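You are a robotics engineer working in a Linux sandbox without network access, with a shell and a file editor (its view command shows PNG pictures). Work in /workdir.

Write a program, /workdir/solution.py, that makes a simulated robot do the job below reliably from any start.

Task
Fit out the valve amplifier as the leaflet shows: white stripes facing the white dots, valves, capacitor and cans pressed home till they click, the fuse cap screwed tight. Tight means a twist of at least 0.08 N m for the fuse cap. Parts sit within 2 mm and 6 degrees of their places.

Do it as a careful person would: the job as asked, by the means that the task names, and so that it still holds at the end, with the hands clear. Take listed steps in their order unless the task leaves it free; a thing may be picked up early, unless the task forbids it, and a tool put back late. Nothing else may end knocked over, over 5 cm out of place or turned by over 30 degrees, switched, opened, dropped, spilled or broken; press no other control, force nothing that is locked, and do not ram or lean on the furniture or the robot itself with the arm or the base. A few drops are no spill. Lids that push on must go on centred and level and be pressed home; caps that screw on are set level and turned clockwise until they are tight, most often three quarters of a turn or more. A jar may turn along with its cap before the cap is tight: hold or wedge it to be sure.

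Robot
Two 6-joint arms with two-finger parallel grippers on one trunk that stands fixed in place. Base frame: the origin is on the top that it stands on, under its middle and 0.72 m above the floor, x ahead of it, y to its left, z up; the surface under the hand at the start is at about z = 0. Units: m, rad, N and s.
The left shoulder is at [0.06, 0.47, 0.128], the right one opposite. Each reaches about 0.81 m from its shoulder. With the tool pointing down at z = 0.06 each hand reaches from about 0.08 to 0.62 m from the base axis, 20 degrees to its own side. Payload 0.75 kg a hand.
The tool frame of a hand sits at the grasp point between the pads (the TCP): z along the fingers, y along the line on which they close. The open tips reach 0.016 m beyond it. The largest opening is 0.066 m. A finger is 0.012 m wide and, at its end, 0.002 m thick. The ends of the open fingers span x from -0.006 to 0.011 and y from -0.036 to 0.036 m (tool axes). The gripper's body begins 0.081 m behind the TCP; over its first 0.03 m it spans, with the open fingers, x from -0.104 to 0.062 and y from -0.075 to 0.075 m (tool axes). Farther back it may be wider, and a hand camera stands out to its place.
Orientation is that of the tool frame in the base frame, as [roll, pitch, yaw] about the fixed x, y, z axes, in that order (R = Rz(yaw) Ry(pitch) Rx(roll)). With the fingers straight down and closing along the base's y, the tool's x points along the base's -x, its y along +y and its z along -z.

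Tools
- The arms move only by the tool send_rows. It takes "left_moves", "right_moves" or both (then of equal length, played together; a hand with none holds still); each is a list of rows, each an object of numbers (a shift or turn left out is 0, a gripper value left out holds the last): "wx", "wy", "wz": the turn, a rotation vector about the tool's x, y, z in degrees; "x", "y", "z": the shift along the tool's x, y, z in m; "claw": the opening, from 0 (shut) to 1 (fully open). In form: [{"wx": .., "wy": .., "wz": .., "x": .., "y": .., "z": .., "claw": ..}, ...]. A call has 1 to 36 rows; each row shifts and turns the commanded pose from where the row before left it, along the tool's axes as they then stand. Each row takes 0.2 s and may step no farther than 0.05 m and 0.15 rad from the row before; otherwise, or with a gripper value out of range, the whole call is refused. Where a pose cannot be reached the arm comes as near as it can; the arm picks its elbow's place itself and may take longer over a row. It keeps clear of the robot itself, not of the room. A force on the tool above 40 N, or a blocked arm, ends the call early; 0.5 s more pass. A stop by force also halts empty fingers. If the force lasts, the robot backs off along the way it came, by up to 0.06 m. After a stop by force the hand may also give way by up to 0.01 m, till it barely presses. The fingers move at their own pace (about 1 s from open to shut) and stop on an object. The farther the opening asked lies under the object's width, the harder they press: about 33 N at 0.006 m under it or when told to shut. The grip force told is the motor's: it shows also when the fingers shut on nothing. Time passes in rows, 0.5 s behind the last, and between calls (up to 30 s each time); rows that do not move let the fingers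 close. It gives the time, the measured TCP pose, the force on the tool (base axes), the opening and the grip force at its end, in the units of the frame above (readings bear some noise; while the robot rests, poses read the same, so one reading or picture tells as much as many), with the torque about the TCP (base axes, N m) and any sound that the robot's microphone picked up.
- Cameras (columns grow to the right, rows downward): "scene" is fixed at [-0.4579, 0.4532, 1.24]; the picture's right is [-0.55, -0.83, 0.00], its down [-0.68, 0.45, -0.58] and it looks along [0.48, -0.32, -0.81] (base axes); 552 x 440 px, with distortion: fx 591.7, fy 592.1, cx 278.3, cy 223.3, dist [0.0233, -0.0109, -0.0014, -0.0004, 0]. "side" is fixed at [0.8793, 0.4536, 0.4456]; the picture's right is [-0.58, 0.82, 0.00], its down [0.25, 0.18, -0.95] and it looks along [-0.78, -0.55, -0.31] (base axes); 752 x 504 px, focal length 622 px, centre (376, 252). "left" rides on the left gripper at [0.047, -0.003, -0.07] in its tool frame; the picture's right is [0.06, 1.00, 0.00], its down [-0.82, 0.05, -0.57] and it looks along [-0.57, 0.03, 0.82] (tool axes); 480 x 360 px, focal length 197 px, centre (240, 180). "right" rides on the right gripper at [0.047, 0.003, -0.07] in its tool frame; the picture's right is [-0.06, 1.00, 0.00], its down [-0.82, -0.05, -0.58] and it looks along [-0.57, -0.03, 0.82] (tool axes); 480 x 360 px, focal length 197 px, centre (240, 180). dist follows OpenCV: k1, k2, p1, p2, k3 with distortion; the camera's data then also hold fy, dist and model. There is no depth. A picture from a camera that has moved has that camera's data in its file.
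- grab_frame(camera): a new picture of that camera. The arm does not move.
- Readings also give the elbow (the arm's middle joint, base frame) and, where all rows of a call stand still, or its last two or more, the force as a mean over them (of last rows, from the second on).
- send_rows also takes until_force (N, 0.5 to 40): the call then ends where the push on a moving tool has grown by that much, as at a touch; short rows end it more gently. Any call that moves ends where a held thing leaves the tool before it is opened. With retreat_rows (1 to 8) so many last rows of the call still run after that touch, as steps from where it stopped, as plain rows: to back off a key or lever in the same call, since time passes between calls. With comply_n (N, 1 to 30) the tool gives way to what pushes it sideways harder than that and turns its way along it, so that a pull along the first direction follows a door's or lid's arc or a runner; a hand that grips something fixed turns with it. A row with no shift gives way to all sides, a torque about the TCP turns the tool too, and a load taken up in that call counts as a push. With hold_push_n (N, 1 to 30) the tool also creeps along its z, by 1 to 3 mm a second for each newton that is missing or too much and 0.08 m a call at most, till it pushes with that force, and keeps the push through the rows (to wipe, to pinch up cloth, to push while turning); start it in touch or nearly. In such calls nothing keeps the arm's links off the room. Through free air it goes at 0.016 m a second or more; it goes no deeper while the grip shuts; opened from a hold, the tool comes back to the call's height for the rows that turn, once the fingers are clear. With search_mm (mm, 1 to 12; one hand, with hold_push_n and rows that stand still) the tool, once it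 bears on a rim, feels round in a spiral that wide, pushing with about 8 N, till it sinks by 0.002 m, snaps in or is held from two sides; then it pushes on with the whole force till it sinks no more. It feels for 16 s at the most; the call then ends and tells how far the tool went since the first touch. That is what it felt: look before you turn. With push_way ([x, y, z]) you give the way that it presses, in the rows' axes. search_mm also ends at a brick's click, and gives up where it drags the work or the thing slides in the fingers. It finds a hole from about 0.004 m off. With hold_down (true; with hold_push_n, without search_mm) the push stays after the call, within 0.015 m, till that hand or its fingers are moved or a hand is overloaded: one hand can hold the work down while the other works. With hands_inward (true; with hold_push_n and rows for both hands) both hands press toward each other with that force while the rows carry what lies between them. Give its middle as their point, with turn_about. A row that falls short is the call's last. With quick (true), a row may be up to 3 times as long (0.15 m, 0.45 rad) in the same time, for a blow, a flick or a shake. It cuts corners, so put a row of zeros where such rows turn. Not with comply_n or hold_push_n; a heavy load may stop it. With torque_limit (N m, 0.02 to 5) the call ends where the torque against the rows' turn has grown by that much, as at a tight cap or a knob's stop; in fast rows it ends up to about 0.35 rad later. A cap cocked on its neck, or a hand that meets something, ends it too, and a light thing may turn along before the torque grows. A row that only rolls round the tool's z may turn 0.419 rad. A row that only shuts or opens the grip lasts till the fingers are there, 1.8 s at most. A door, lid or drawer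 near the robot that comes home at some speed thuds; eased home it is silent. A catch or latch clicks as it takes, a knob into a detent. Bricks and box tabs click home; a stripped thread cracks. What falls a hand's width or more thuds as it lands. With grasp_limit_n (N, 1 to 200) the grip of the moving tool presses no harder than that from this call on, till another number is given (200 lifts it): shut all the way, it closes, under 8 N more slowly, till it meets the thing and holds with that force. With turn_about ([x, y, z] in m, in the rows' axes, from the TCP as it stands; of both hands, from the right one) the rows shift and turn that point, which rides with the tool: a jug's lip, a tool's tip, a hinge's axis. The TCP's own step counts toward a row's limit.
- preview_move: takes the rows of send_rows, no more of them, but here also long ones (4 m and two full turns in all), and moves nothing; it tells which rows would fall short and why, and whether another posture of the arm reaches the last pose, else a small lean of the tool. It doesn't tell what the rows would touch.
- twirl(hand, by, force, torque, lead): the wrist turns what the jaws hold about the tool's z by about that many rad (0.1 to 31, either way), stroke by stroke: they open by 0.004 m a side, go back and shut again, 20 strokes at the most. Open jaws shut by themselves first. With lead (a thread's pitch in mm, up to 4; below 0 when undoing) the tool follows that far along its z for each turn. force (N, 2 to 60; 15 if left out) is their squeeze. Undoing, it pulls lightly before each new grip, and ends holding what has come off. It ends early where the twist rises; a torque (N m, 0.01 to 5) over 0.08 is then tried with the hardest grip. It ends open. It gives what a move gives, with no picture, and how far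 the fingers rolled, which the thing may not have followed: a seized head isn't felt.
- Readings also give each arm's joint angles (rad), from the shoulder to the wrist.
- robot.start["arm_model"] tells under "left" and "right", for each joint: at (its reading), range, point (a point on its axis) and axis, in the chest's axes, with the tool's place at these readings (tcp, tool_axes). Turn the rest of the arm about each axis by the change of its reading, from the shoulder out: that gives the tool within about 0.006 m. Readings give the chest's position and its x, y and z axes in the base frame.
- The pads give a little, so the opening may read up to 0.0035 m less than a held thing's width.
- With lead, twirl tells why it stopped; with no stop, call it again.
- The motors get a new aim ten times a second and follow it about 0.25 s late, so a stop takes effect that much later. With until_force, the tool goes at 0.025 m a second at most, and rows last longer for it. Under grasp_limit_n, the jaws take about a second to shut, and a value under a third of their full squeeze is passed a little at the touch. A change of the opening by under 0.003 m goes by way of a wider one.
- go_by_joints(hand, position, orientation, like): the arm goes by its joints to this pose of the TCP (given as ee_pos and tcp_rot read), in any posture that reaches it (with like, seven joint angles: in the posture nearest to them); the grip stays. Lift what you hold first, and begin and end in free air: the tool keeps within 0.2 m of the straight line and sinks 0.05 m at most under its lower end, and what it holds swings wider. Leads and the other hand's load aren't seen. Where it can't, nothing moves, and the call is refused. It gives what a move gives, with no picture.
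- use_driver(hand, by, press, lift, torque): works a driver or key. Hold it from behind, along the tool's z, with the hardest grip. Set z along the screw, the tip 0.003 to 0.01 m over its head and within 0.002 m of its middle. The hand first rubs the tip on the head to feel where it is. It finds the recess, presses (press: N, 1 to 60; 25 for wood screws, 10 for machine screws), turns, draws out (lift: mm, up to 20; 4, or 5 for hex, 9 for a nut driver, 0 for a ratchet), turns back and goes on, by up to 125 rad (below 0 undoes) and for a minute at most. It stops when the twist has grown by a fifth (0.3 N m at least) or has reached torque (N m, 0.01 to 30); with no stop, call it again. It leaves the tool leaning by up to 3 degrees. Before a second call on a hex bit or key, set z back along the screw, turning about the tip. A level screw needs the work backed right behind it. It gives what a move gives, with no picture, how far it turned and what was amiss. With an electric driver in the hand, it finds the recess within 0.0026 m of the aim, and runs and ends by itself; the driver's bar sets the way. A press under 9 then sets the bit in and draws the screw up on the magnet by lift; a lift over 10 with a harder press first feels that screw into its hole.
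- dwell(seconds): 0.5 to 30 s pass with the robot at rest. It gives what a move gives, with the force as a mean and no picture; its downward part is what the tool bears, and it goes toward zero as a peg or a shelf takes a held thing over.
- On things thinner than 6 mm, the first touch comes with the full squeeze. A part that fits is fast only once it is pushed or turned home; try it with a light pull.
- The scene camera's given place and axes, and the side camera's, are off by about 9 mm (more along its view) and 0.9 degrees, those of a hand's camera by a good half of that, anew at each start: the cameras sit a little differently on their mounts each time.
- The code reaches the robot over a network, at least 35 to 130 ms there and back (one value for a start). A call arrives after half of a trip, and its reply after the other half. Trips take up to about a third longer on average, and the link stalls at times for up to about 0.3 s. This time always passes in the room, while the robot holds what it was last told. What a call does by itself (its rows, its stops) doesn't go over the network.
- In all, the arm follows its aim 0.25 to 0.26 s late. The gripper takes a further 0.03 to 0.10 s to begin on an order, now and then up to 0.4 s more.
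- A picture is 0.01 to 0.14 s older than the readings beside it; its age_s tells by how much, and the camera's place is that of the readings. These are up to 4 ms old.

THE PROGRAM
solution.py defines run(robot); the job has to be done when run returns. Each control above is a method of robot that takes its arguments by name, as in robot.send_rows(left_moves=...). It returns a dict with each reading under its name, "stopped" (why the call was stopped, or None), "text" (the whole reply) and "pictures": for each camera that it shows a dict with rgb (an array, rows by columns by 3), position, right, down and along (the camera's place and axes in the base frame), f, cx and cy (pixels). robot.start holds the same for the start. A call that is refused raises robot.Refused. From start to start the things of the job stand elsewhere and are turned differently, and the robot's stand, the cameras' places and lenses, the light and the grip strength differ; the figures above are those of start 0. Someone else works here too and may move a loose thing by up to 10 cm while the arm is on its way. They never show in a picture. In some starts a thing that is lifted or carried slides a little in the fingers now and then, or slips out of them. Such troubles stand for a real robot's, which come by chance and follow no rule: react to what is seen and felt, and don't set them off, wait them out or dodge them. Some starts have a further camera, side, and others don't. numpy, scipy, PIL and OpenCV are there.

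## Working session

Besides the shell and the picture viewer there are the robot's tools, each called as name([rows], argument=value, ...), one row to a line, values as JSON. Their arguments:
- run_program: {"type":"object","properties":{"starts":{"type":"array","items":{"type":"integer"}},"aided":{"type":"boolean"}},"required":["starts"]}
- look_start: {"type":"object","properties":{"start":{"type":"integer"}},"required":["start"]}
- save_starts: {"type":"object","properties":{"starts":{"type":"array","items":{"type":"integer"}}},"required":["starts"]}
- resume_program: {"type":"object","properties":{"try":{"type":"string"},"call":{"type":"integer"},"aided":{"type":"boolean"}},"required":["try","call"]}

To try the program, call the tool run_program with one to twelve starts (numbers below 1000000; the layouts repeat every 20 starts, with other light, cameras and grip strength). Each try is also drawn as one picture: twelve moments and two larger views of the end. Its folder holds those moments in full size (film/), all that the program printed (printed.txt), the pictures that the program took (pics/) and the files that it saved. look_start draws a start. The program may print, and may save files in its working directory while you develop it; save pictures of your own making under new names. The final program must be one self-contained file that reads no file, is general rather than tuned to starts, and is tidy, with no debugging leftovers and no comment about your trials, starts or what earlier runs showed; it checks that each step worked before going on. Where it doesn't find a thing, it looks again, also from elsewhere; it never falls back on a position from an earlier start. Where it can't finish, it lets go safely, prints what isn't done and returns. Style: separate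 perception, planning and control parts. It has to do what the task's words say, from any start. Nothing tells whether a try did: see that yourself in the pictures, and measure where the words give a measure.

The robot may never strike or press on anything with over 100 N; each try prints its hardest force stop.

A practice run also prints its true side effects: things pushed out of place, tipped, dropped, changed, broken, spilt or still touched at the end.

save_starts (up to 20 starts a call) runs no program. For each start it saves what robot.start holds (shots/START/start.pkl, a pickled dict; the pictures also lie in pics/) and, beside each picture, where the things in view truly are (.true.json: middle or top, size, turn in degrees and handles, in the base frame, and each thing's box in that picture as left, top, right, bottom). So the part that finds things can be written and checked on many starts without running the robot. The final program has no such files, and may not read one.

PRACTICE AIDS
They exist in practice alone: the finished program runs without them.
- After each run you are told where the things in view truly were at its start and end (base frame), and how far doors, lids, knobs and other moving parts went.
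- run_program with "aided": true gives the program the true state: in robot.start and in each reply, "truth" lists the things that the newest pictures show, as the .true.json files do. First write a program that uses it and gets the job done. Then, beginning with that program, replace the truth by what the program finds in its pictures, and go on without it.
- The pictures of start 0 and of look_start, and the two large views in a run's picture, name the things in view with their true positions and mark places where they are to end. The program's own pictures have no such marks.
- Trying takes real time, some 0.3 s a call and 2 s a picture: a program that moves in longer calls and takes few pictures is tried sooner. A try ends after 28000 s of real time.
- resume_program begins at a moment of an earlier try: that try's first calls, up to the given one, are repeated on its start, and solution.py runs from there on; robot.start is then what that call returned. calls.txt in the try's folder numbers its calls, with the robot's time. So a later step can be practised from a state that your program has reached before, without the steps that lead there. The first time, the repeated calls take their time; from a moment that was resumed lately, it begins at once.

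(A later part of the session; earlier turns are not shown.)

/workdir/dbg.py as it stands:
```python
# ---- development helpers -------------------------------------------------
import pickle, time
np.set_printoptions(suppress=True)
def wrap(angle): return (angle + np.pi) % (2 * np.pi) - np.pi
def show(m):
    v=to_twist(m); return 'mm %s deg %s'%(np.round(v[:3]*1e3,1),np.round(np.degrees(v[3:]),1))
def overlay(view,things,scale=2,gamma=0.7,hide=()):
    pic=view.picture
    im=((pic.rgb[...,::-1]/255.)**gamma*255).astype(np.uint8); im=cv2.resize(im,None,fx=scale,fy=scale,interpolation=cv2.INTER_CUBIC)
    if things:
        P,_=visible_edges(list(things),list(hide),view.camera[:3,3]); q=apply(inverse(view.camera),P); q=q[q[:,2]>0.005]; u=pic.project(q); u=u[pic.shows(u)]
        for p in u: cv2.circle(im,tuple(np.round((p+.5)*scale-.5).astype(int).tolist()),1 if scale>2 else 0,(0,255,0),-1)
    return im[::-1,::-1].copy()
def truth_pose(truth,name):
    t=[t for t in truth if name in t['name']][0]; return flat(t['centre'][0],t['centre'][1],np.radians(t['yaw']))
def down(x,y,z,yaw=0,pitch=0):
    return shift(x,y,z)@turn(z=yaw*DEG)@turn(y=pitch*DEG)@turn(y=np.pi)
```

```bash
cd /workdir && ls && wc -l src/*.py && cat build.sh && cat w.py
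```

```text
a1.py
a2.py
a3.pkl
a3.py
acc.py
b0.py
b1.pkl
b1.py
b2.py
b3.py
build.sh
cal.py
cal2.py
chk.py
cm.py
core.py
d1.py
dbg.py
dcore.py
dr.py
dr1.py
dr2.py
dr3.py
dr4.py
dr5.py
edg.py
ev.py
ev2.py
exp2.py
exp3.py
exp4.py
exp5.py
exp6.py
exp7.py
exp_tail.py
f1.py
f2.py
f3.py
fd.py
fu.py
g1.py
geo.py
h1.py
hr.py
ij.py
inj1.py
inj2.py
inj3.py
inj4.py
inj5.py
inj6.py
instr.py
kin.py
lv.py
ly1.py
ly2.py
ly3.py
ly4.py
ly5.py
mont.py
mp.py
mt.py
mv.py
mv2.py
ov.py
ov2.py
pics
plot.py
r1.py
r2.py
rs.py
runs
s1.py
shots
sl1.py
sl2.py
sl3.py
sl4.py
sl_a.pkl
sl_b.pkl
sm.py
solution.py
sp.py
sp0.pkl
sp1.pkl
sp2.py
sp3.py
sp4.py
src
src_v1
src_v2
src_v3
src_v4
src_v5a
src_v5b
st1.py
st2.py
st3.py
st4.py
st5.py
start0
t1.py
t2.py
tail.py
v
v1.py
w.py
   76 src/10_geometry.py
   96 src/20_shapes.py
  125 src/25_models.py
  177 src/30_picture.py
  358 src/40_scene.py
  161 src/50_plan.py
  135 src/60_arm.py
  386 src/70_hand.py
  148 src/80_job.py
    6 src/90_run.py
 1668 total
#!/bin/bash
cd /workdir; cat src/*.py > core.py; cat core.py dbg.py > dcore.py; cat dcore.py "$@" > solution.py
SEED=2; WHICH=['rectifier','middle output valve']
```

```bash
cd /workdir && cat src/50_plan.py src/60_arm.py
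```

```text
# ---------------------------------------------------------------------------
# Planning: the leaflet's steps, grasps, routes and the choice of hand.
# ---------------------------------------------------------------------------

class Seat:
    """A place for a part's foot on a fixture, given in millimetres.

    On its way down the foot has to pass the heights in gates, the last of which is the rim that it
    enters. hold tells what keeps the part there; push is the force that takes it home, in newtons.
    """

    def __init__(self, label, kind, host, foot, gates, hold=None, push=5):
        self.label, self.kind, self.host, self.hold, self.push = label, kind, host, hold, push
        self.place, self.gates = shift(*np.array(foot) * MM), np.array(gates) * MM


def leaflet(chassis):
    """The seats in the order in which the leaflet fills them."""
    steps = [("rectifier", RECTIFIER, OCTAL_SOCKETS[0], 1, [11], "click", 12),
             ("middle output valve", OUTPUT, OCTAL_SOCKETS[1], 1, [11], "click", 12),
             ("right output valve", OUTPUT, OCTAL_SOCKETS[2], 1, [11], "click", 12),
             ("capacitor", CAPACITOR, RING, 0, [12.3], "click", 16),
             ("fuse", FUSE, FUSE_HOLDER, 0, [20], "bore", 5),
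             ("fuse cap", CAP, FUSE_HOLDER, 13, [19, 7], "thread", 5)]
    row = list(zip(("left", "middle", "right"), NOVAL_SOCKETS))
    steps += [(side + " preamp valve", PREAMP, at, 3.3, [7], "click", 12) for side, at in row]
    steps += [(side + " can", CAN, at, 0, [56.5, 10.2], "click", 12) for side, at in row]
    return [Seat(label, kind, chassis, (*at, DECK + z), *rest) for label, kind, at, z, *rest in steps]


def waiting_places(part, chassis):
    """Where a part can be stood: its place on its board, spots on the deck and on the table before it."""
    foot = part.home[:3, 3] / MM
    rim = part.board.shape.top_near(np.array([foot]) * MM, 0) / MM - foot[2]
    spots = [(part.board, foot, max(rim, 3))]
    spots += [(chassis, spot, 3) for spot in ((-26, -10, DECK), (28, -10, DECK), (-50, -115, 0), (0, -115, 0))]
    return [Seat("waiting " + part.kind.name, part.kind, host, spot, [gate]) for host, spot, gate in spots]


def pointing_down(x, y, z, pitch=0.0):
    return shift(x, y, z) @ turn(y=np.pi + pitch)


def grasp(kind, yaw=0.0):
    """The tool's pose on a part: from above, with the camera on the stripe's side or turned from there."""
    centring = 0 if kind is CAP else 2 * MM  # the pads' middle; the cap has to turn about the tool's axis
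    return turn(z=yaw) @ from_axes([(0, -1, 0), (-1, 0, 0), (0, 0, -1)], (0, centring, kind.grip + FINGERTIP))


def grasps_across(kind):
    """Poses of the tool on a lying part. The first three are near its foot and leave its top free."""
    depth = min(kind.radius, 6 * MM)  # of the fingertips under the part's axis
    lean = 24 * DEG * kind.radius / RECTIFIER.radius
    return [shift(z=share * kind.height) @ turn(z=roll) @ turn(y=(90 + pitch) * DEG) @ turn(z=flip)
            @ shift(z=depth - FINGERTIP) for pitch, share, flip, roll
            in itertools.product((0, 25, -25), (0.2, 0.5, 0.75), (0, np.pi), (0, lean, -lean))]


def laying_pose(eye, part, side):
    """The tool's pose that lays the part which it holds on the open table behind the chassis."""
    chassis = eye.layout()[eye.fixtures[0]]
    spot = flat(chassis[1, 3] - side * 40 * MM, 175 * MM, (1 - side) * 90 * DEG)
    return chassis @ spot @ lying(part.kind) @ inverse(part.place)


def meeting_poses(side):
    """For passing a part in mid-air: the giver's tool, and how the taker's tool is turned on the part."""
    return shift(0.26, 0, 0.22) @ turn(z=-side * 90 * DEG) @ pointing_down(0, 0, 0, -45 * DEG), -side * 50 * DEG


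def clearing(kind):
    """How far the hand rises from its grasp till the fingertips are over the part."""
    return kind.height - kind.grip + 14 * MM


def gape(part):
    """How wide the fingers open to come down round a part."""
    return part.kind.width + (12 if part.fallen else 18) * MM


def headroom(eye, tool, part):
    """How far the open hand could sink from a pose before it meets a known thing other than that part."""
    room, solids = np.inf, eye.solids([part])
    for *at, radius in hand_bulges(gape(part)):
        point = apply(tool, [at])
        for shape, where in solids:
            if top := shape.top_near(apply(inverse(where), point), radius):
                room = min(room, point[0, 2] - where[2, 3] - top)
    return room


def roomiest(eye, part, grasps):
    """The number of the first of some grasps that keeps the hand off the things round a part."""
    return np.argmax([min(headroom(eye, eye.where(part) @ hold, part), 0) for hold in grasps])


def lifted_clear(eye, tool, part):
    """A pose over a part, raised as far as the things round it call for."""
    return shift(z=max(12 * MM - headroom(eye, tool, part), 0)) @ tool


def survey_poses(x, y):
    """Poses from which to look for a fixture: over a spot, then from around it."""
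    return [pointing_down(x + dx, y + dy, z, 20 * DEG)
            for dx, dy, z in ((0, 0, 0.23), (0, -0.07, 0.25), (0, 0.07, 0.25), (-0.05, 0, 0.21), (0.03, 0, 0.28))]


class Workspace:
    """How far an arm has to stretch with its tool pointing down."""

    def __init__(self, start, name):
        model = start["arm_model"][name]
        shoulder, elbow, wrist = (np.array(model["point"][k]) for k in (1, 3, 5))
        self.shoulder = shoulder + start["chest position"]
        self.length = norm(elbow - shoulder) + norm(wrist - elbow)
        self.hand = norm(np.array(model["tcp"]) - wrist)

    def stretch(self, tool):
        return norm(tool[:3, 3] + (0, 0, self.hand) - self.shoulder) / self.length

    def on_base(self, point):
        return norm((point - self.shoulder)[:2]) < 0.12

    def outward(self, tool):
        way = (tool[:3, 3] - self.shoulder) * (1, 1, 0)
        return way / norm(way)

    def twist(self, tool):
        """How far the wrist is turned from its middle, where the camera is on the shoulder's side."""
        x, y, _ = self.outward(tool)
        return heading(turn(z=-np.arctan2(y, x)) @ tool @ turn(y=np.pi))


def clear_height(eye, start, end):
    """The lowest height of the TCP at which the hand and its load pass over all between two poses."""
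    path = np.linspace(start[:3, 3], end[:3, 3], 40)
    bulges = [(55 * MM, FINGERTIP), (75 * MM, FINGERTIP - 45 * MM)]  # radius and depth under the TCP
    bulges += [(part.kind.height, 45 * MM) if part.fallen else (part.kind.radius + 14 * MM, part.place[2, 3])
               for part in eye.parts]
    height = 0.0
    for fixture, where in eye.layout().items():
        points = apply(inverse(where), path)
        floor = np.max(path[:, 2] - points[:, 2])
        for radius, depth in bulges:
            tops = [fixture.shape.top_near(points, radius)]
            tops += [part.place[2, 3] + part.kind.height for part in fixture.parts
                     if norm(points[:, :2] - part.place[:2, 3]).min() < radius + part.kind.radius]
            height = max(height, floor + max(tops) + depth)
    return height + 18 * MM


def route(eye, start, end):
    """The way across at a clear height, from over the start to over the end."""
    height = max(clear_height(eye, start, end), min(start[2, 3], end[2, 3]))
    first, last = (shift(z=max(height - where[2, 3], 0)) @ where for where in (start, end))
    twist = eye.arm.workspace.twist
    if abs(twist(first) - twist(last)) > 120 * DEG:  # the shortest turn may lead into the wrist's stop
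        return [first, first @ turn(z=twist(first)), last @ turn(z=twist(last)), last]
    return [first, last]


# ---------------------------------------------------------------------------
# Control: moving one arm by its readings.
# ---------------------------------------------------------------------------

class Trouble(Exception):
    """A step didn't go as it should."""


class Arm:
    """One arm, its latest readings and the sounds heard while it moved."""

    def __init__(self, robot, name):
        self.robot, self.name = robot, name
        self.workspace = Workspace(robot.start, name)
        self.sounds, self.shut = [], False
        self.lean = np.eye(3)  # turns the orientation that the motors tell into the true one
        self._read(robot.start)

    def _read(self, reply):
        value = lambda key: np.array(reply[f"{self.name}_{key}"], float)
        self.tool = pose(self.lean @ Rotation.from_euler("xyz", value("tcp_rot")).as_matrix(), value("ee_pos"))
        self.opening, self.push = float(value("gripper_width")), value("wrist_force")[2]
        self.stopped = reply.get("stopped")
        self._listen(reply)

    def _listen(self, reply):
        self.sounds += re.findall("[a-z]+", str(reply.get("heard") or ""))

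    def level(self, up):
        """Corrects the readings, by which a level thing was seen with that normal. Returns the correction."""
        at = shift(*self.tool[:3, 3])
        correction = at @ turn(*np.cross(up, (0, 0, 1))) @ inverse(at)
        self.lean, self.tool = correction[:3, :3] @ self.lean, correction @ self.tool
        return correction

    def grab(self):
        reply = self.robot.grab_frame(camera=self.name)
        self._listen(reply)
        return reply["pictures"][self.name]

    def send(self, rows, **options):
        try:
            self._read(self.robot.send_rows(**{self.name + "_moves": rows}, **options))
        except self.robot.Refused as refusal:
            raise Trouble(f"the {self.name} arm refused a move: {refusal}") from None
        if "claw" in rows[0]:
            self.shut = rows[0]["claw"] == 0

    def _rows(self, start, end, stride):
        """Rows that lead straight from one pose to another."""
        start, end = (pose(self.lean.T @ m[:3, :3], m[:3, 3]) for m in (start, end))
        way = to_twist(inverse(start) @ end)
        count = int(np.ceil(max(norm(way[:3]) / stride, norm(way[3:]) / 0.14) - 1e-3))
        poses = [from_twist(way * k) for k in np.linspace(0, 1, count + 1)]
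        steps = [to_twist(inverse(a) @ b) for a, b in zip(poses, poses[1:])]
        return [dict(zip(("x", "y", "z", "wx", "wy", "wz"), np.r_[s[:3], s[3:] / DEG].tolist())) for s in steps]

    def move(self, *targets, stride=0.03, opening=None):
        """Goes from the pose read through the targets, resting a moment at each."""
        path = [self.tool, *targets]
        rows = [row for a, b in zip(path, path[1:]) for row in self._rows(a, b, stride) + [{}]]
        if opening is not None:
            rows[0]["claw"] = min(opening / OPENING, 1.0)
        for k in range(0, len(rows), 36):
            self.send(rows[k:k + 36])
            if self.stopped:
                raise Trouble(self.stopped)

    def settle(self, target, sideways, vertical, tries, stride=0.015):
        """Moves and corrects till the reading is near the target; soft joints stop short at first."""
        for _ in range(tries):
            error = to_twist(inverse(self.tool) @ target)
            level = abs(error[2]) < vertical
            if level and norm(error[:2]) < sideways and norm(error[3:]) < 1.2 * DEG:
                return
            self.move(target @ shift(z=-error[2] * level), stride=stride)

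    def feed(self, target, rim):
        """Comes down to the target in short steps, each of which takes out the sideways error.

        The tool passes the height rim over the target only when it is well centred. It stops early
        at a click or when it is held up.
        """
        lag = 0.0  # how far the command has gone on without the tool
        for step in range(30):
            error, height = to_twist(inverse(self.tool) @ target), self.tool[2, 3]
            if error[2] < 0 or "snap" in self.sounds or lag > 18 * MM or (lag > 5 * MM and self.push > 20):
                return
            down = 3 * MM
            if error[2] > rim and norm(error[:2]) > 0.8 * MM and step < 10:
                down = np.clip(error[2] - rim - 2 * MM, 0, down)
            self.move(target @ shift(z=down - error[2]))
            lag = max(lag + down - (height - self.tool[2, 3]), 0)

    def draw(self, start, height):
        """Lifts straight up from a pose, in short steps till the joints' slack is taken up."""
        for _ in range(8):
            risen = to_twist(inverse(start) @ self.tool)
            if -risen[2] > 4 * MM and norm(risen[:2]) < 1 * MM or -risen[2] > 12 * MM:
                break
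            self.move(start @ shift(z=risen[2] - 3 * MM))
        self.move(start @ shift(z=-height), stride=0.015)

    def rise(self, target):
        """Goes up after a descent, first taking up the joints' slack, which would swing the tool inward."""
        slack = shift(*self.workspace.outward(self.tool) * 2.5 * MM + (0, 0, 6 * MM))
        self.move(slack @ self.tool, slack @ target, stride=0.012)

    def grip(self, opening):
        self.send([{"claw": min(opening / OPENING, 1.0)}])
        if self.shut:
            self.send([{}])

    def _bear(self, rows, force, **options):
        down = self.tool[:3, :3].T @ self.lean @ (0, 0, -1)
        self.send(rows, hold_push_n=force, push_way=down.tolist(), **options)

    def press(self, force):
        """Pushes down till the tool sinks no more."""
        for _ in range(6):
            height = self.tool[2, 3]
            self._bear([{}] * 8, force)
            if height - self.tool[2, 3] < 1 * MM or "snap" in self.sounds:
                return

    def seek(self, force):
        """Pushes down, feeling round for the hole if the load lands on its rim."""
        self._bear([{}] * 8, force, search_mm=4)

    def roll(self, angle, step, **options):
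        """Turns the tool about its axis; positive is clockwise from above."""
        count = min(int(np.ceil(abs(angle) / step)), 35)
        self.send([{"wz": angle / count / DEG} for _ in range(count)] + [{}], **options)
```

```bash
cd /workdir && cat src/70_hand.py
```

```text
# ---------------------------------------------------------------------------
# Control: what a hand can do by sight and touch.
# ---------------------------------------------------------------------------

class Hand:
    """An arm with its camera. Each skill checks its outcome and raises Trouble if that is amiss."""

    STROKE = 75 * DEG  # how far the hand turns to either side when it screws
    FUMBLES = 2        # after so many setbacks with one grasp the part is stood down and taken anew

    def __init__(self, robot, name, chassis, boards):
        self.arm = Arm(robot, name)
        self.eye = Eye(self.arm, robot.start["pictures"][name], [chassis, *boards.values()])
        self.chassis, self.board, self.side = chassis, boards[name], 1 if name == "left" else -1
        self.album = []    # shots of the survey, to tell later what has changed
        self.fumbles = 0   # setbacks with the present grasp

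    @property
    def load(self):
        return self.eye.parts[0] if self.eye.parts else None

    # Moving about

    def travel(self, end, opening=None):
        self.arm.move(*route(self.eye, self.arm.tool, end), end, opening=None if self.load else opening)

    def rest(self):
        """Makes room for the other hand."""
        self.travel(pointing_down(0.25, 0.3 * self.side, 0.21))

    def recover(self):
        """Gets clear after a setback, keeping hold of the load if it is still in the fingers."""
        if self.load:
            self.fumbles += 1
            self.arm.grip(0)
            if self.arm.opening < 2 * MM:
                self.load.lose(*self.eye.ground(self.arm.tool[:3, 3]))
        elif self.arm.shut and self.arm.opening > 2 * MM:
            self.arm.grip(self.arm.opening + 15 * MM)
        if self.arm.tool[2, 3] < 0.19:
            self.arm.rise(shift(z=min(0.07, 0.2 - self.arm.tool[2, 3])) @ self.arm.tool)

    # Looking

    def views(self, x, y):
        """Looks down on a spot from one pose after another."""
        for where in survey_poses(x, y):
            self.travel(shift(z=30 * MM if self.load else 0) @ where, opening=OPENING)
            yield self.eye.look()

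    def survey(self):
        """Calibrates the camera on the fingers, then finds the chassis and this side's board."""
        album = []
        for where, opening in zip(survey_poses(0.28, 0.28 * self.side), np.array([66, 30, 48, 22, 57]) * MM):
            self.travel(where, opening)
            self.arm.grip(opening)
            self.eye.look()
            album.append(self.eye.shot)
            if len(album) >= 3 and self.eye.calibrate(album) > 0.55:
                break
        else:
            raise Trouble(f"the {self.arm.name} camera doesn't show the fingers")
        for fixture in self.chassis, self.board:
            self.find(fixture)
            album.append(self.eye.shot)
        self.album = album

    def find(self, fixture):
        """Looks for a fixture unless its place is known: where it was last seen, else on its side."""
        if self.eye.knows(fixture):
            return
        x, y = (0.21, 0.0) if fixture is self.chassis else (0.24, 0.27 * self.side)
        if fixture.pose is not None:
            x, y = fixture.pose[:2, 3]
        if fixture is self.chassis:
            y = y / 2 + 0.06 * self.side
        if not any(self.eye.find(fixture, view) for view in self.views(min(x + 0.05, 0.3), y)):
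            raise Trouble(f"the {fixture.name} can't be found")

    def lookouts(self, spot):
        """Views of a spot: from over it, then as in the survey with what has changed since, then from around."""
        around = self.views(min(spot[0] + 0.03, 0.32), spot[1])
        yield next(around)
        for shot in sorted(self.album, key=lambda shot: norm(shot.tool[:3, 3] - spot - (30 * MM, 0, 0))):
            self.travel(shot.tool, shot.opening)
            self.arm.settle(shot.tool, 2 * MM, 3 * MM, 3)
            view = self.eye.look()
            view.changed = view.picture.changes(Picture(shot.data))
            yield view
        yield from around

    def hints(self, part):
        """Points at which a lost part may be, and whether fallen; first its place on its board."""
        last = self.eye.where(part)[:3, 3]
        if part.host is part.board:
            yield apply(self.eye.layout()[part.board], part.home[:3, 3]), False
        for view in self.lookouts(last):
            for hint in self.eye.spot(part, self.follow(part.host, view), 0.22)[:3]:
                yield hint.middle, hint.fallen

    def inspect(self, part, fallen):
        """Looks closely at the place where a lost part is thought to be; True if it stands or lies there."""
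        self.find(part.host)
        above = shift(z=part.kind.height + 45 * MM) @ pointing_down(*self.eye.where(part)[:3, 3])
        self.travel(lifted_clear(self.eye, above, part), gape(part) + 15 * MM)
        view = self.eye.look()
        self.eye.follow(part.host, view)
        if not fallen and self.eye.check_standing(part, view, support=0.5):
            part.put(part.host, part.place)
        else:
            for seen in self.eye.spot(part, view, part.kind.height / 3)[:1]:
                if seen.evidence > max(0.25 * part.kind.height / MM, 12):
                    part.put(seen.host, seen.place, seen.fallen)
        return not part.lost

    def search(self, part):
        """Follows up each hint at a lost part; if none is right, the next search begins elsewhere."""
        self.find(part.host)
        last, tried = (part.host, part.place), []
        for point, fallen in self.hints(part):
            if all(norm(point - other) > 6 * MM for other in tried):
                tried.append(point)
                part.lose(*self.eye.ground(point))
                if self.inspect(part, fallen):
                    return
                part.lose(*last)
        part.lose(*((self.chassis, shift(z=DECK * MM)) if part.host is part.board else (part.board, part.home)))
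        raise Trouble(f"the {part.kind.name} can't be found")

    def follow(self, fixture, view):
        if not self.eye.follow(fixture, view):
            fixture.moves += 1
            raise Trouble(f"the {fixture.name} isn't where it was")
        return view

    def look_at(self, part):
        """Measures a part's place. Whether a fallen one is still there is left to the fingers to tell."""
        view = self.eye.look()
        if part.fallen:
            self.eye.follow(part.host, view)
            self.eye.check_loose(part, view)
            return view
        self.follow(part.host, view)
        if not part.seat and not self.eye.check_standing(part, view):
            part.lose(part.host, part.place)
            raise Trouble(f"the {part.kind.name} isn't where it was")
        return view

    def look_at_load(self, seat):
        self.check_load(self.follow(seat.host, self.eye.look()), strict=seat.hold is not None)

    def check_load(self, view, strict=True):
        """Measures how the load sits in the fingers. To be fitted it has to sit well; to be stood down, not."""
        part = self.load
        self.feel(part)
        seen = self.eye.check_held(part, view)
        if seen and part.kind.striped and not part.fallen:
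            self.eye.check_stripe(part, view)
        if strict and not seen:
            raise Trouble(f"the {part.kind.name} doesn't sit in the fingers as it did")
        if strict and part.place[2, 3] > grasp(part.kind)[2, 3] + 7 * MM:
            self.fumbles = self.FUMBLES
            raise Trouble(f"the {part.kind.name} has slid down in the fingers")

    def feel(self, part, slack=0.5):
        """Checks that the fingers' opening suits the part, which may be too narrow by a share of its width."""
        if not part.kind.width * (1 - slack) - 1.5 * MM < self.arm.opening < 2 * part.kind.radius + 2 * MM:
            raise Trouble(f"the {part.kind.name} isn't in the fingers")

    # Taking hold

    def over(self, part, hold, height=0.0):
        """The tool's pose that far back from a grasp on a part."""
        return self.eye.where(part) @ hold @ shift(z=-height)

    def hover(self, part, hold):
        """Goes over a part with open fingers and looks at it."""
        self.find(part.host)
        self.travel(lifted_clear(self.eye, self.over(part, hold, clearing(part.kind) + 18 * MM), part), gape(part))
        return self.look_at(part)

    def face_stripe(self, valve):
        """Turns a valve's frame to its stripe, looking from all round if need be."""
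        for side in np.array([0, -45, 45, 115, 180, -115]) * DEG:
            back = shift(x=0 if valve.stripe_seen else 30 * MM)
            self.eye.check_stripe(valve, self.hover(valve, grasp(valve.kind, side) @ back))
            if valve.stripe_seen:
                return
        valve.place = valve.place @ turn(z=80 * DEG)  # held in the hand, it shows another side each time

    def check_room(self, part, hold):
        if headroom(self.eye, self.over(part, hold), part) < -12 * MM:
            raise Trouble(f"the hand has no room round the {part.kind.name}")

    def descend(self, part, hold):
        self.check_room(part, hold)
        self.arm.settle(self.over(part, hold, clearing(part.kind)), 3 * MM, 12 * MM, 3, stride=0.03)
        self.arm.move(self.over(part, hold, 2 * MM), stride=0.015)

    def close_on(self, part, hold):
        self.look_at(part)
        self.arm.settle(self.over(part, hold), 1.1 * MM, 2 * MM, 5)
        self.arm.grip(0)
        self.feel(part, slack=0.1)

    def lift(self, part, place):
        """Lifts a gripped part, which sits at that place in the tool's frame."""
        origin = self.eye.where(part) @ inverse(place)
        part.put(self.eye, place, part.fallen)
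        self.arm.draw(origin, 50 * MM)
        self.check_load(self.eye.look())

    def pick(self, part):
        hold, yaws = grasp(part.kind), np.array([0, -30, 30, -60, 60, -90, 90]) * DEG
        if part.kind.striped:
            self.face_stripe(part)
        else:
            self.hover(part, hold)
        part.place = part.place @ turn(z=yaws[roomiest(self.eye, part, [grasp(part.kind, yaw) for yaw in yaws])])
        part.stripe_seen = False  # to be read again in the hand, as closing fingers may roll a valve
        self.descend(part, hold)
        self.close_on(part, hold)
        self.fumbles = 0
        place = inverse(self.arm.tool) @ self.eye.where(part)
        self.lift(part, shift(y=-apply(place, (0, 0, part.kind.grip))[1]) @ place)

    def yaw(self, part):
        """How far the tool is turned from the plain grasp on a standing part."""
        return heading(inverse(self.eye.where(part)) @ self.arm.tool @ inverse(grasp(part.kind)))

    def let_go(self, part):
        self.arm.grip(part.kind.width + 15 * MM)
        self.arm.rise(self.over(part, grasp(part.kind, self.yaw(part)), clearing(part.kind) + 3 * MM))

    # Standing a fallen part up again

    def gather(self, part):
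        """Picks up a part that lies on its side."""
        grasps = grasps_across(part.kind)
        choice = roomiest(self.eye, part, grasps)
        hold, height = grasps[choice], part.kind.radius + 12 * MM
        part.lost = True  # till it is in the fingers, as they may push it away
        self.check_room(part, hold)
        self.hover(part, hold)
        self.arm.settle(self.over(part, hold, height), 2 * MM, 4 * MM, 3)
        self.look_at(part)
        self.arm.feed(self.over(part, hold), height - 6 * MM)
        self.arm.grip(0)
        self.feel(part, slack=0.25)
        self.fumbles = 0 if choice < 3 else self.FUMBLES  # with its top not free it is first laid in the open
        self.lift(part, inverse(hold))

    def lay_down(self):
        tool = laying_pose(self.eye, self.load, self.side)
        self.travel(shift(z=40 * MM) @ tool)
        self.arm.settle(shift(z=5 * MM) @ tool, 4 * MM, 4 * MM, 3)
        self.arm.press(2)
        self.load.lose(*self.eye.ground(tool[:3, 3]))
        self.back_off()

    def back_off(self):
        self.arm.grip(self.arm.opening + 20 * MM)
        self.arm.move(self.arm.tool @ shift(z=-70 * MM), stride=0.015)

    def offer(self):
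        """Holds a fallen part out. Returns its place on the chassis' frame, turned for the other hand's grasp."""
        tool, yaw = meeting_poses(self.side)
        self.travel(tool)
        self.check_load(self.eye.look())
        where, across = self.eye.where(self.load), self.arm.tool[:3, 1]
        where = from_axes([across, np.cross(where[:3, 2], across), where[:3, 2]], where[:3, 3])
        return inverse(self.eye.layout()[self.chassis]) @ where @ turn(z=yaw)

    def accept(self, part):
        """Takes a part by its top out of the other hand."""
        hold = grasp(part.kind)
        self.travel(self.over(part, hold, clearing(part.kind) + 25 * MM), gape(part) + 6 * MM)
        for height, play in (clearing(part.kind), 8 * MM), (4 * MM, 3 * MM), (0, 2 * MM):
            if not self.eye.check_loose(part, self.eye.look(), play):
                raise Trouble(f"the {part.kind.name} doesn't show in the other hand")
            self.arm.settle(self.over(part, hold, height), 1.5 * MM, 2 * MM, 4)
        self.arm.grip(0)
        self.feel(part, slack=0.15)
        part.put(self.eye, inverse(hold))
        self.fumbles = self.FUMBLES  # to be stood down and taken anew

    # Fitting

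    def seating(self, seat, height):
        """The tool's pose that holds the load that height above a seat."""
        return self.eye.where(seat) @ shift(z=height) @ inverse(self.load.place)

    def offset(self, seat):
        """The load's pose in the frame of a seat."""
        return inverse(self.eye.where(seat)) @ self.eye.where(self.load)

    def carry(self, seat):
        """Brings the load over a seat, looking before it comes down; to the back row it goes from the front."""
        self.find(seat.host)
        front = 70 * MM if seat.hold and seat.place[1, 3] > 0 else 0
        end = shift(*self.eye.where(seat)[:3, 1] * -front) @ self.seating(seat, seat.gates[0] + 22 * MM)
        self.arm.move(*route(self.eye, self.arm.tool, end))
        self.look_at_load(seat)
        if front:
            self.travel(self.seating(seat, seat.gates[0] + 22 * MM))

    def insert(self, seat):
        """Threads the load through the seat's gates and pushes it home."""
        part, clicks = self.load, seat.hold == "click"
        stops = [*seat.gates[:-1] - 3 * MM, -3 * MM if clicks else 2 * MM]
        for gate, stop in zip(seat.gates, stops):
            self.arm.settle(self.seating(seat, gate + 10 * MM), 2 * MM, 4 * MM, 3)
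            self.look_at_load(seat)
            if seat.hold and part.kind.striped and not part.stripe_seen:
                raise Trouble(f"the stripe of the {seat.label} can't be seen")
            self.arm.feed(self.seating(seat, stop), gate - stop)
        if not clicks:
            self.arm.press(seat.push)
        if seat.gates[-1] > 5 * MM and self.offset(seat)[2, 3] > 4 * MM:
            self.arm.seek(seat.push)
        self.look_at_load(seat)
        if self.offset(seat)[2, 3] > (5 if seat.hold else 8) * MM:
            raise Trouble(f"the {seat.label} doesn't go in")
        if clicks:
            self.confirm_click(seat)

    def confirm_click(self, seat):
        if "snap" not in self.arm.sounds:
            self.arm.press(seat.push + 6)
            self.look_at_load(seat)
        offset = self.offset(seat)
        if "snap" not in self.arm.sounds or "pop" in self.arm.sounds:
            raise Trouble(f"the {seat.label} didn't click home cleanly")
        if norm(offset[:2, 2]) > 4 * DEG:
            raise Trouble(f"the {seat.label} sits askew")
        if seat.kind.striped and abs(heading(offset)) > 4 * DEG:
            raise Trouble(f"the stripe of the {seat.label} is off its dot")

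    def screw(self, cap):
        """Turns the gripped cap clockwise, stroke by stroke, till two strokes in a row find it tight."""
        tight = False
        for _ in range(14):
            angle, step, limit = (50 * DEG, 0.1, 0.14) if tight else (self.yaw(cap) + self.STROKE, 0.2, 0.12)
            self.arm.roll(angle, step, torque_limit=limit, hold_push_n=3)
            stopped = "torque" in (self.arm.stopped or "")
            self.feel(cap, slack=0.1)
            if tight and stopped:
                return
            tight = stopped
            self.arm.grip(CAP.width + 12 * MM)
            self.arm.roll(self.yaw(cap) - self.STROKE, 0.4)
            self.close_on(cap, grasp(CAP, self.STROKE))
        raise Trouble("the fuse cap doesn't get tight")

    def deliver(self, seat):
        """Puts the load into a seat, makes it fast there and lets go."""
        part = self.load
        self.carry(seat)
        self.insert(seat)
        offset = self.offset(seat)
        stray = (0, 0) if seat.hold else offset[:2, 3]
        part.put(seat.host, seat.place @ flat(*stray, heading(offset)))
        if seat.hold in ("click", "thread"):
            part.seat = seat
            if seat.hold == "thread":
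                self.screw(part)
            part.fast = True
        self.let_go(part)
        if seat.hold == "bore":
            self.look_at(part)
            part.seat, part.fast = seat, True

    def refasten(self, part):
        """Takes hold of a part in its seat and presses it home or screws it tight."""
        hold = grasp(part.kind, self.STROKE if part.seat.hold == "thread" else 0.0)
        self.hover(part, hold)
        self.descend(part, hold)
        self.close_on(part, hold)
        if part.seat.hold == "thread":
            self.screw(part)
        else:
            self.arm.press(part.seat.push + 2)
        part.fast = True
        self.let_go(part)
```

```bash
cd /workdir && cat src/80_job.py src/90_run.py src/10_geometry.py; cat inj6.py; cat ij.py
```

```text
# ---------------------------------------------------------------------------
# The job: the leaflet's steps in their order, taken up again after each setback.
# ---------------------------------------------------------------------------

class Job:
    """Fits out the amplifier."""

    EASY_STRETCH, FULL_STRETCH = 0.96, 0.985
    PATIENCE = 8  # setbacks in a row

    def __init__(self, robot):
        self.chassis = Fixture("chassis", chassis_shape(), DECK)
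        boards = {"left": Fixture("large board", large_board_shape(), BOARD, LARGE_BOARD_KIT),
                  "right": Fixture("small board", small_board_shape(), BOARD, SMALL_BOARD_KIT, LEAFLET_ROOM)}
        self.parts = [part for board in boards.values() for part in board.parts]
        self.seats = leaflet(self.chassis)
        self.hands = [Hand(robot, name, self.chassis, boards) for name in ("right", "left")]
        self.active = self.hands[1]

    def undone(self):
        return [seat for seat in self.seats if not any(part.seat is seat and part.fast for part in self.parts)]

    def part_for(self, seat):
        """The part that is in the seat already, else the spare one that has come farthest."""
        parts = [part for part in self.parts if part.kind is seat.kind and part.seat in (seat, None)]
        return max(parts, key=lambda part: (part.seat is seat, part is self.active.load, part.host is self.chassis))

    def stretch(self, hand, thing):
        return hand.arm.workspace.stretch(hand.eye.where(thing) @ shift(z=clearing(thing.kind)) @ grasp(thing.kind))

    def hands_for(self, thing, limit):
        """The hands that reach a part or a seat, the nearer one first; at least one."""
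        nearer, other = sorted(self.hands, key=lambda hand: self.stretch(hand, thing))
        return [nearer, other] if self.stretch(other, thing) < limit else [nearer]

    def waiting_place(self, taker):
        """A free spot for the active hand's load, within easy reach of the hand that is to take it on."""
        eye, load = self.active.eye, self.active.load

        def free(spot):
            at = eye.where(spot)[:2, 3]
            return norm(at) > 0.11 and all(
                norm(eye.where(part)[:2, 3] - at) > part.kind.radius + load.kind.radius + 15 * MM
                for part in self.parts if part is not load and not part.lost)

        strain = lambda spot: max(self.stretch(self.active, spot), self.stretch(taker, spot), 0.93)
        return min(waiting_places(load, self.chassis), key=lambda spot: (not free(spot), strain(spot)))

    def use(self, hand):
        if hand is not self.active:
            self.active.rest()
        self.active = hand
        return hand

    def hand_over(self):
        """Passes a fallen part from the active hand to the other, which gets it the right way up."""
        giver, part = self.active, self.active.load
        taker = next(hand for hand in self.hands if hand is not giver)
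        offered, held = giver.offer(), part.place
        part.put(self.chassis, offered)
        try:
            taker.accept(part)
        except Trouble:
            part.put(giver.eye, held, fallen=True)
            taker.back_off()
            taker.rest()
            raise
        try:
            giver.back_off()
            giver.rest()
        finally:
            self.active = taker

    def stand_down(self, taker):
        if self.active.load.fallen:
            self.active.lay_down()
        else:
            self.active.deliver(self.waiting_place(taker))

    def advance(self, seat):
        """Takes the next action on the way to filling a seat."""
        for hand in self.hands:
            if not hand.album:
                return self.use(hand).survey()
        hand, part, fitters = self.active, self.part_for(seat), self.hands_for(seat, self.EASY_STRETCH)
        good_hold = hand.load is part and hand.fumbles < hand.FUMBLES
        if good_hold and part.fallen:
            self.hand_over()
        elif good_hold and hand in fitters:
            hand.deliver(seat)
        elif hand.load:
            self.stand_down(hand if hand in fitters else fitters[0])
        elif part.seat:
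            self.use(fitters[0]).refasten(part)
        elif part.lost:
            self.use(self.hands_for(part, 0)[0]).search(part)
        elif part.fallen:
            self.use(self.hands_for(part, 0)[0]).gather(part)
        else:
            takers = self.hands_for(part, self.FULL_STRETCH)
            self.use(next((hand for hand in takers if hand in fitters), takers[0])).pick(part)

    def heed_sounds(self, seat):
        """A pop tells that something came loose: the topmost part at that seat has to be pressed again."""
        if any("pop" in hand.arm.sounds for hand in self.hands):
            stack = [part for part in self.parts if part.seat and norm((part.place - seat.place)[:2, 3]) < 10 * MM]
            if stack:
                max(stack, key=lambda part: self.seats.index(part.seat)).fast = False
        for hand in self.hands:
            hand.arm.sounds.clear()

    def work(self):
        setbacks, fewest, shaken = 0, len(self.seats), False
        for _ in range(200):
            undone = self.undone()
            if len(undone) < fewest:
                setbacks, fewest = 0, len(undone)
            if not undone or setbacks >= self.PATIENCE:
                return
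            try:
                if shaken:
                    self.active.recover()
                else:
                    self.advance(undone[0])
                shaken = False
            except Trouble as trouble:
                print(f"Setback: {trouble}.")
                setbacks, shaken = setbacks + 1, True
            self.heed_sounds(undone[0])

    def withdraw(self):
        """Stands down whatever is still held and takes the hand clear."""
        hand = self.active
        for _ in range(3):
            try:
                hand.recover()
                if hand.load:
                    self.stand_down(hand)
                return hand.rest()
            except Trouble as trouble:
                print(f"Setback: {trouble}.")
        with contextlib.suppress(Trouble):
            if hand.load:
                hand.arm.press(4)
                hand.arm.grip(hand.arm.opening + 15 * MM)
                hand.arm.rise(shift(z=0.08) @ hand.arm.tool)


def run(robot):
    job = Job(robot)
    job.work()
    job.withdraw()
    undone = [seat.label for seat in job.undone()]
    print("Not fitted: " + ", ".join(undone) + "." if undone else "The amplifier is fitted out.")
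import collections
import contextlib
import copy
import itertools
import re

import cv2
import numpy as np
from scipy.spatial.transform import Rotation

MM = 1e-3
DEG = np.pi / 180


# ---------------------------------------------------------------------------
# Geometry: poses are 4x4 matrices, twists are [shift, rotation vector].
# ---------------------------------------------------------------------------

def pose(rot=np.eye(3), pos=(0, 0, 0)):
    m = np.eye(4)
    m[:3, :3], m[:3, 3] = rot, pos
    return m


def shift(x=0.0, y=0.0, z=0.0):
    return pose(pos=(x, y, z))


def turn(x=0.0, y=0.0, z=0.0):
    return pose(cv2.Rodrigues(np.array([x, y, z], float))[0])


def flat(x, y, yaw):
    return shift(x, y) @ turn(z=yaw)


def inverse(m):
    return pose(m[:3, :3].T, -m[:3, :3].T @ m[:3, 3])


def from_twist(v):
    return shift(*v[:3]) @ turn(*v[3:])


def to_twist(m):
    return np.r_[m[:3, 3], Rotation.from_matrix(m[:3, :3]).as_rotvec()]


def apply(m, points):
    return np.asarray(points, float) @ m[:3, :3].T + m[:3, 3]


def adjoint(m):
    """Maps a small twist given in the frame m to the frame that m is given in."""
    rot = m[:3, :3]
    return np.block([[rot, np.cross(m[:3, 3], rot.T).T], [np.zeros((3, 3)), rot]])


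def from_axes(axes, pos):
    u, _, vt = np.linalg.svd(np.array(axes, float).T)
    return pose(u @ vt, pos)


def heading(m):
    return np.arctan2(m[1, 0], m[0, 0])


def norm(v, axis=-1):
    return np.linalg.norm(v, axis=axis)


def spread(shifts, turns):
    """Covariance of a twist from its standard deviations."""
    return np.diag(np.r_[np.broadcast_to(shifts, 3), np.broadcast_to(turns, 3)] ** 2)


def run(robot):
    instrument(robot)
    try:
        job=Job(robot); rng=np.random.default_rng(int(abs(robot.start['left_ee_pos'][0])*1e4)+SEED)
        seats={s.label:s for s in job.seats}; done=set()
        ca=Hand.carry
        def carry(s,seat):
            if seat.kind.name not in done and seat.hold:
                done.add(seat.kind.name); p=s.load
                a,b=route(s.eye,s.arm.tool,s.seating(seat,0.04))[:2]
                u=rng.uniform(0.02,0.45); b=shift(*(b-a)[:3,3]*u)@a
                s.arm.move(a,b); log('INJECT',p.kind.name,np.round(s.eye.where(p)[:3,3],3))
                s.arm.send([{'claw':(p.kind.width+6*MM)/OPENING}]); s.arm.move(shift(z=0.03)@s.arm.tool); s.arm.grip(0)
                raise Trouble('slipped')
            return ca(s,seat)
        Hand.carry=carry
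        for n in WHICH:
            job.seats=[seats[n]]; job.work(); print(n,'undone' if job.undone() else 'ok','t%.0f'%STATE['t'])
            if job.active.load: job.withdraw()
        job.withdraw()
    finally:
        robot.grab_frame(camera='scene'); dump(robot)
import sys,re
for run in sys.argv[1:]:
    print('#####',run); on=False
    for l in open(f'runs/{run}/log.txt'):
        l=l.rstrip()
        if l.startswith('INJECT'): on=True
        if on and re.search(r'== .* (carry (?!waiting))',l): on=False; print(l)
        if l.startswith('TROUBLE') or on and (re.search('INJECT|GRASP|RAISED|spot|sighting|^==| T |   ! ',l) or '-v' in sys.argv) and not re.search('recover|let_go|insert|back_off',l): print(l[:150])
```

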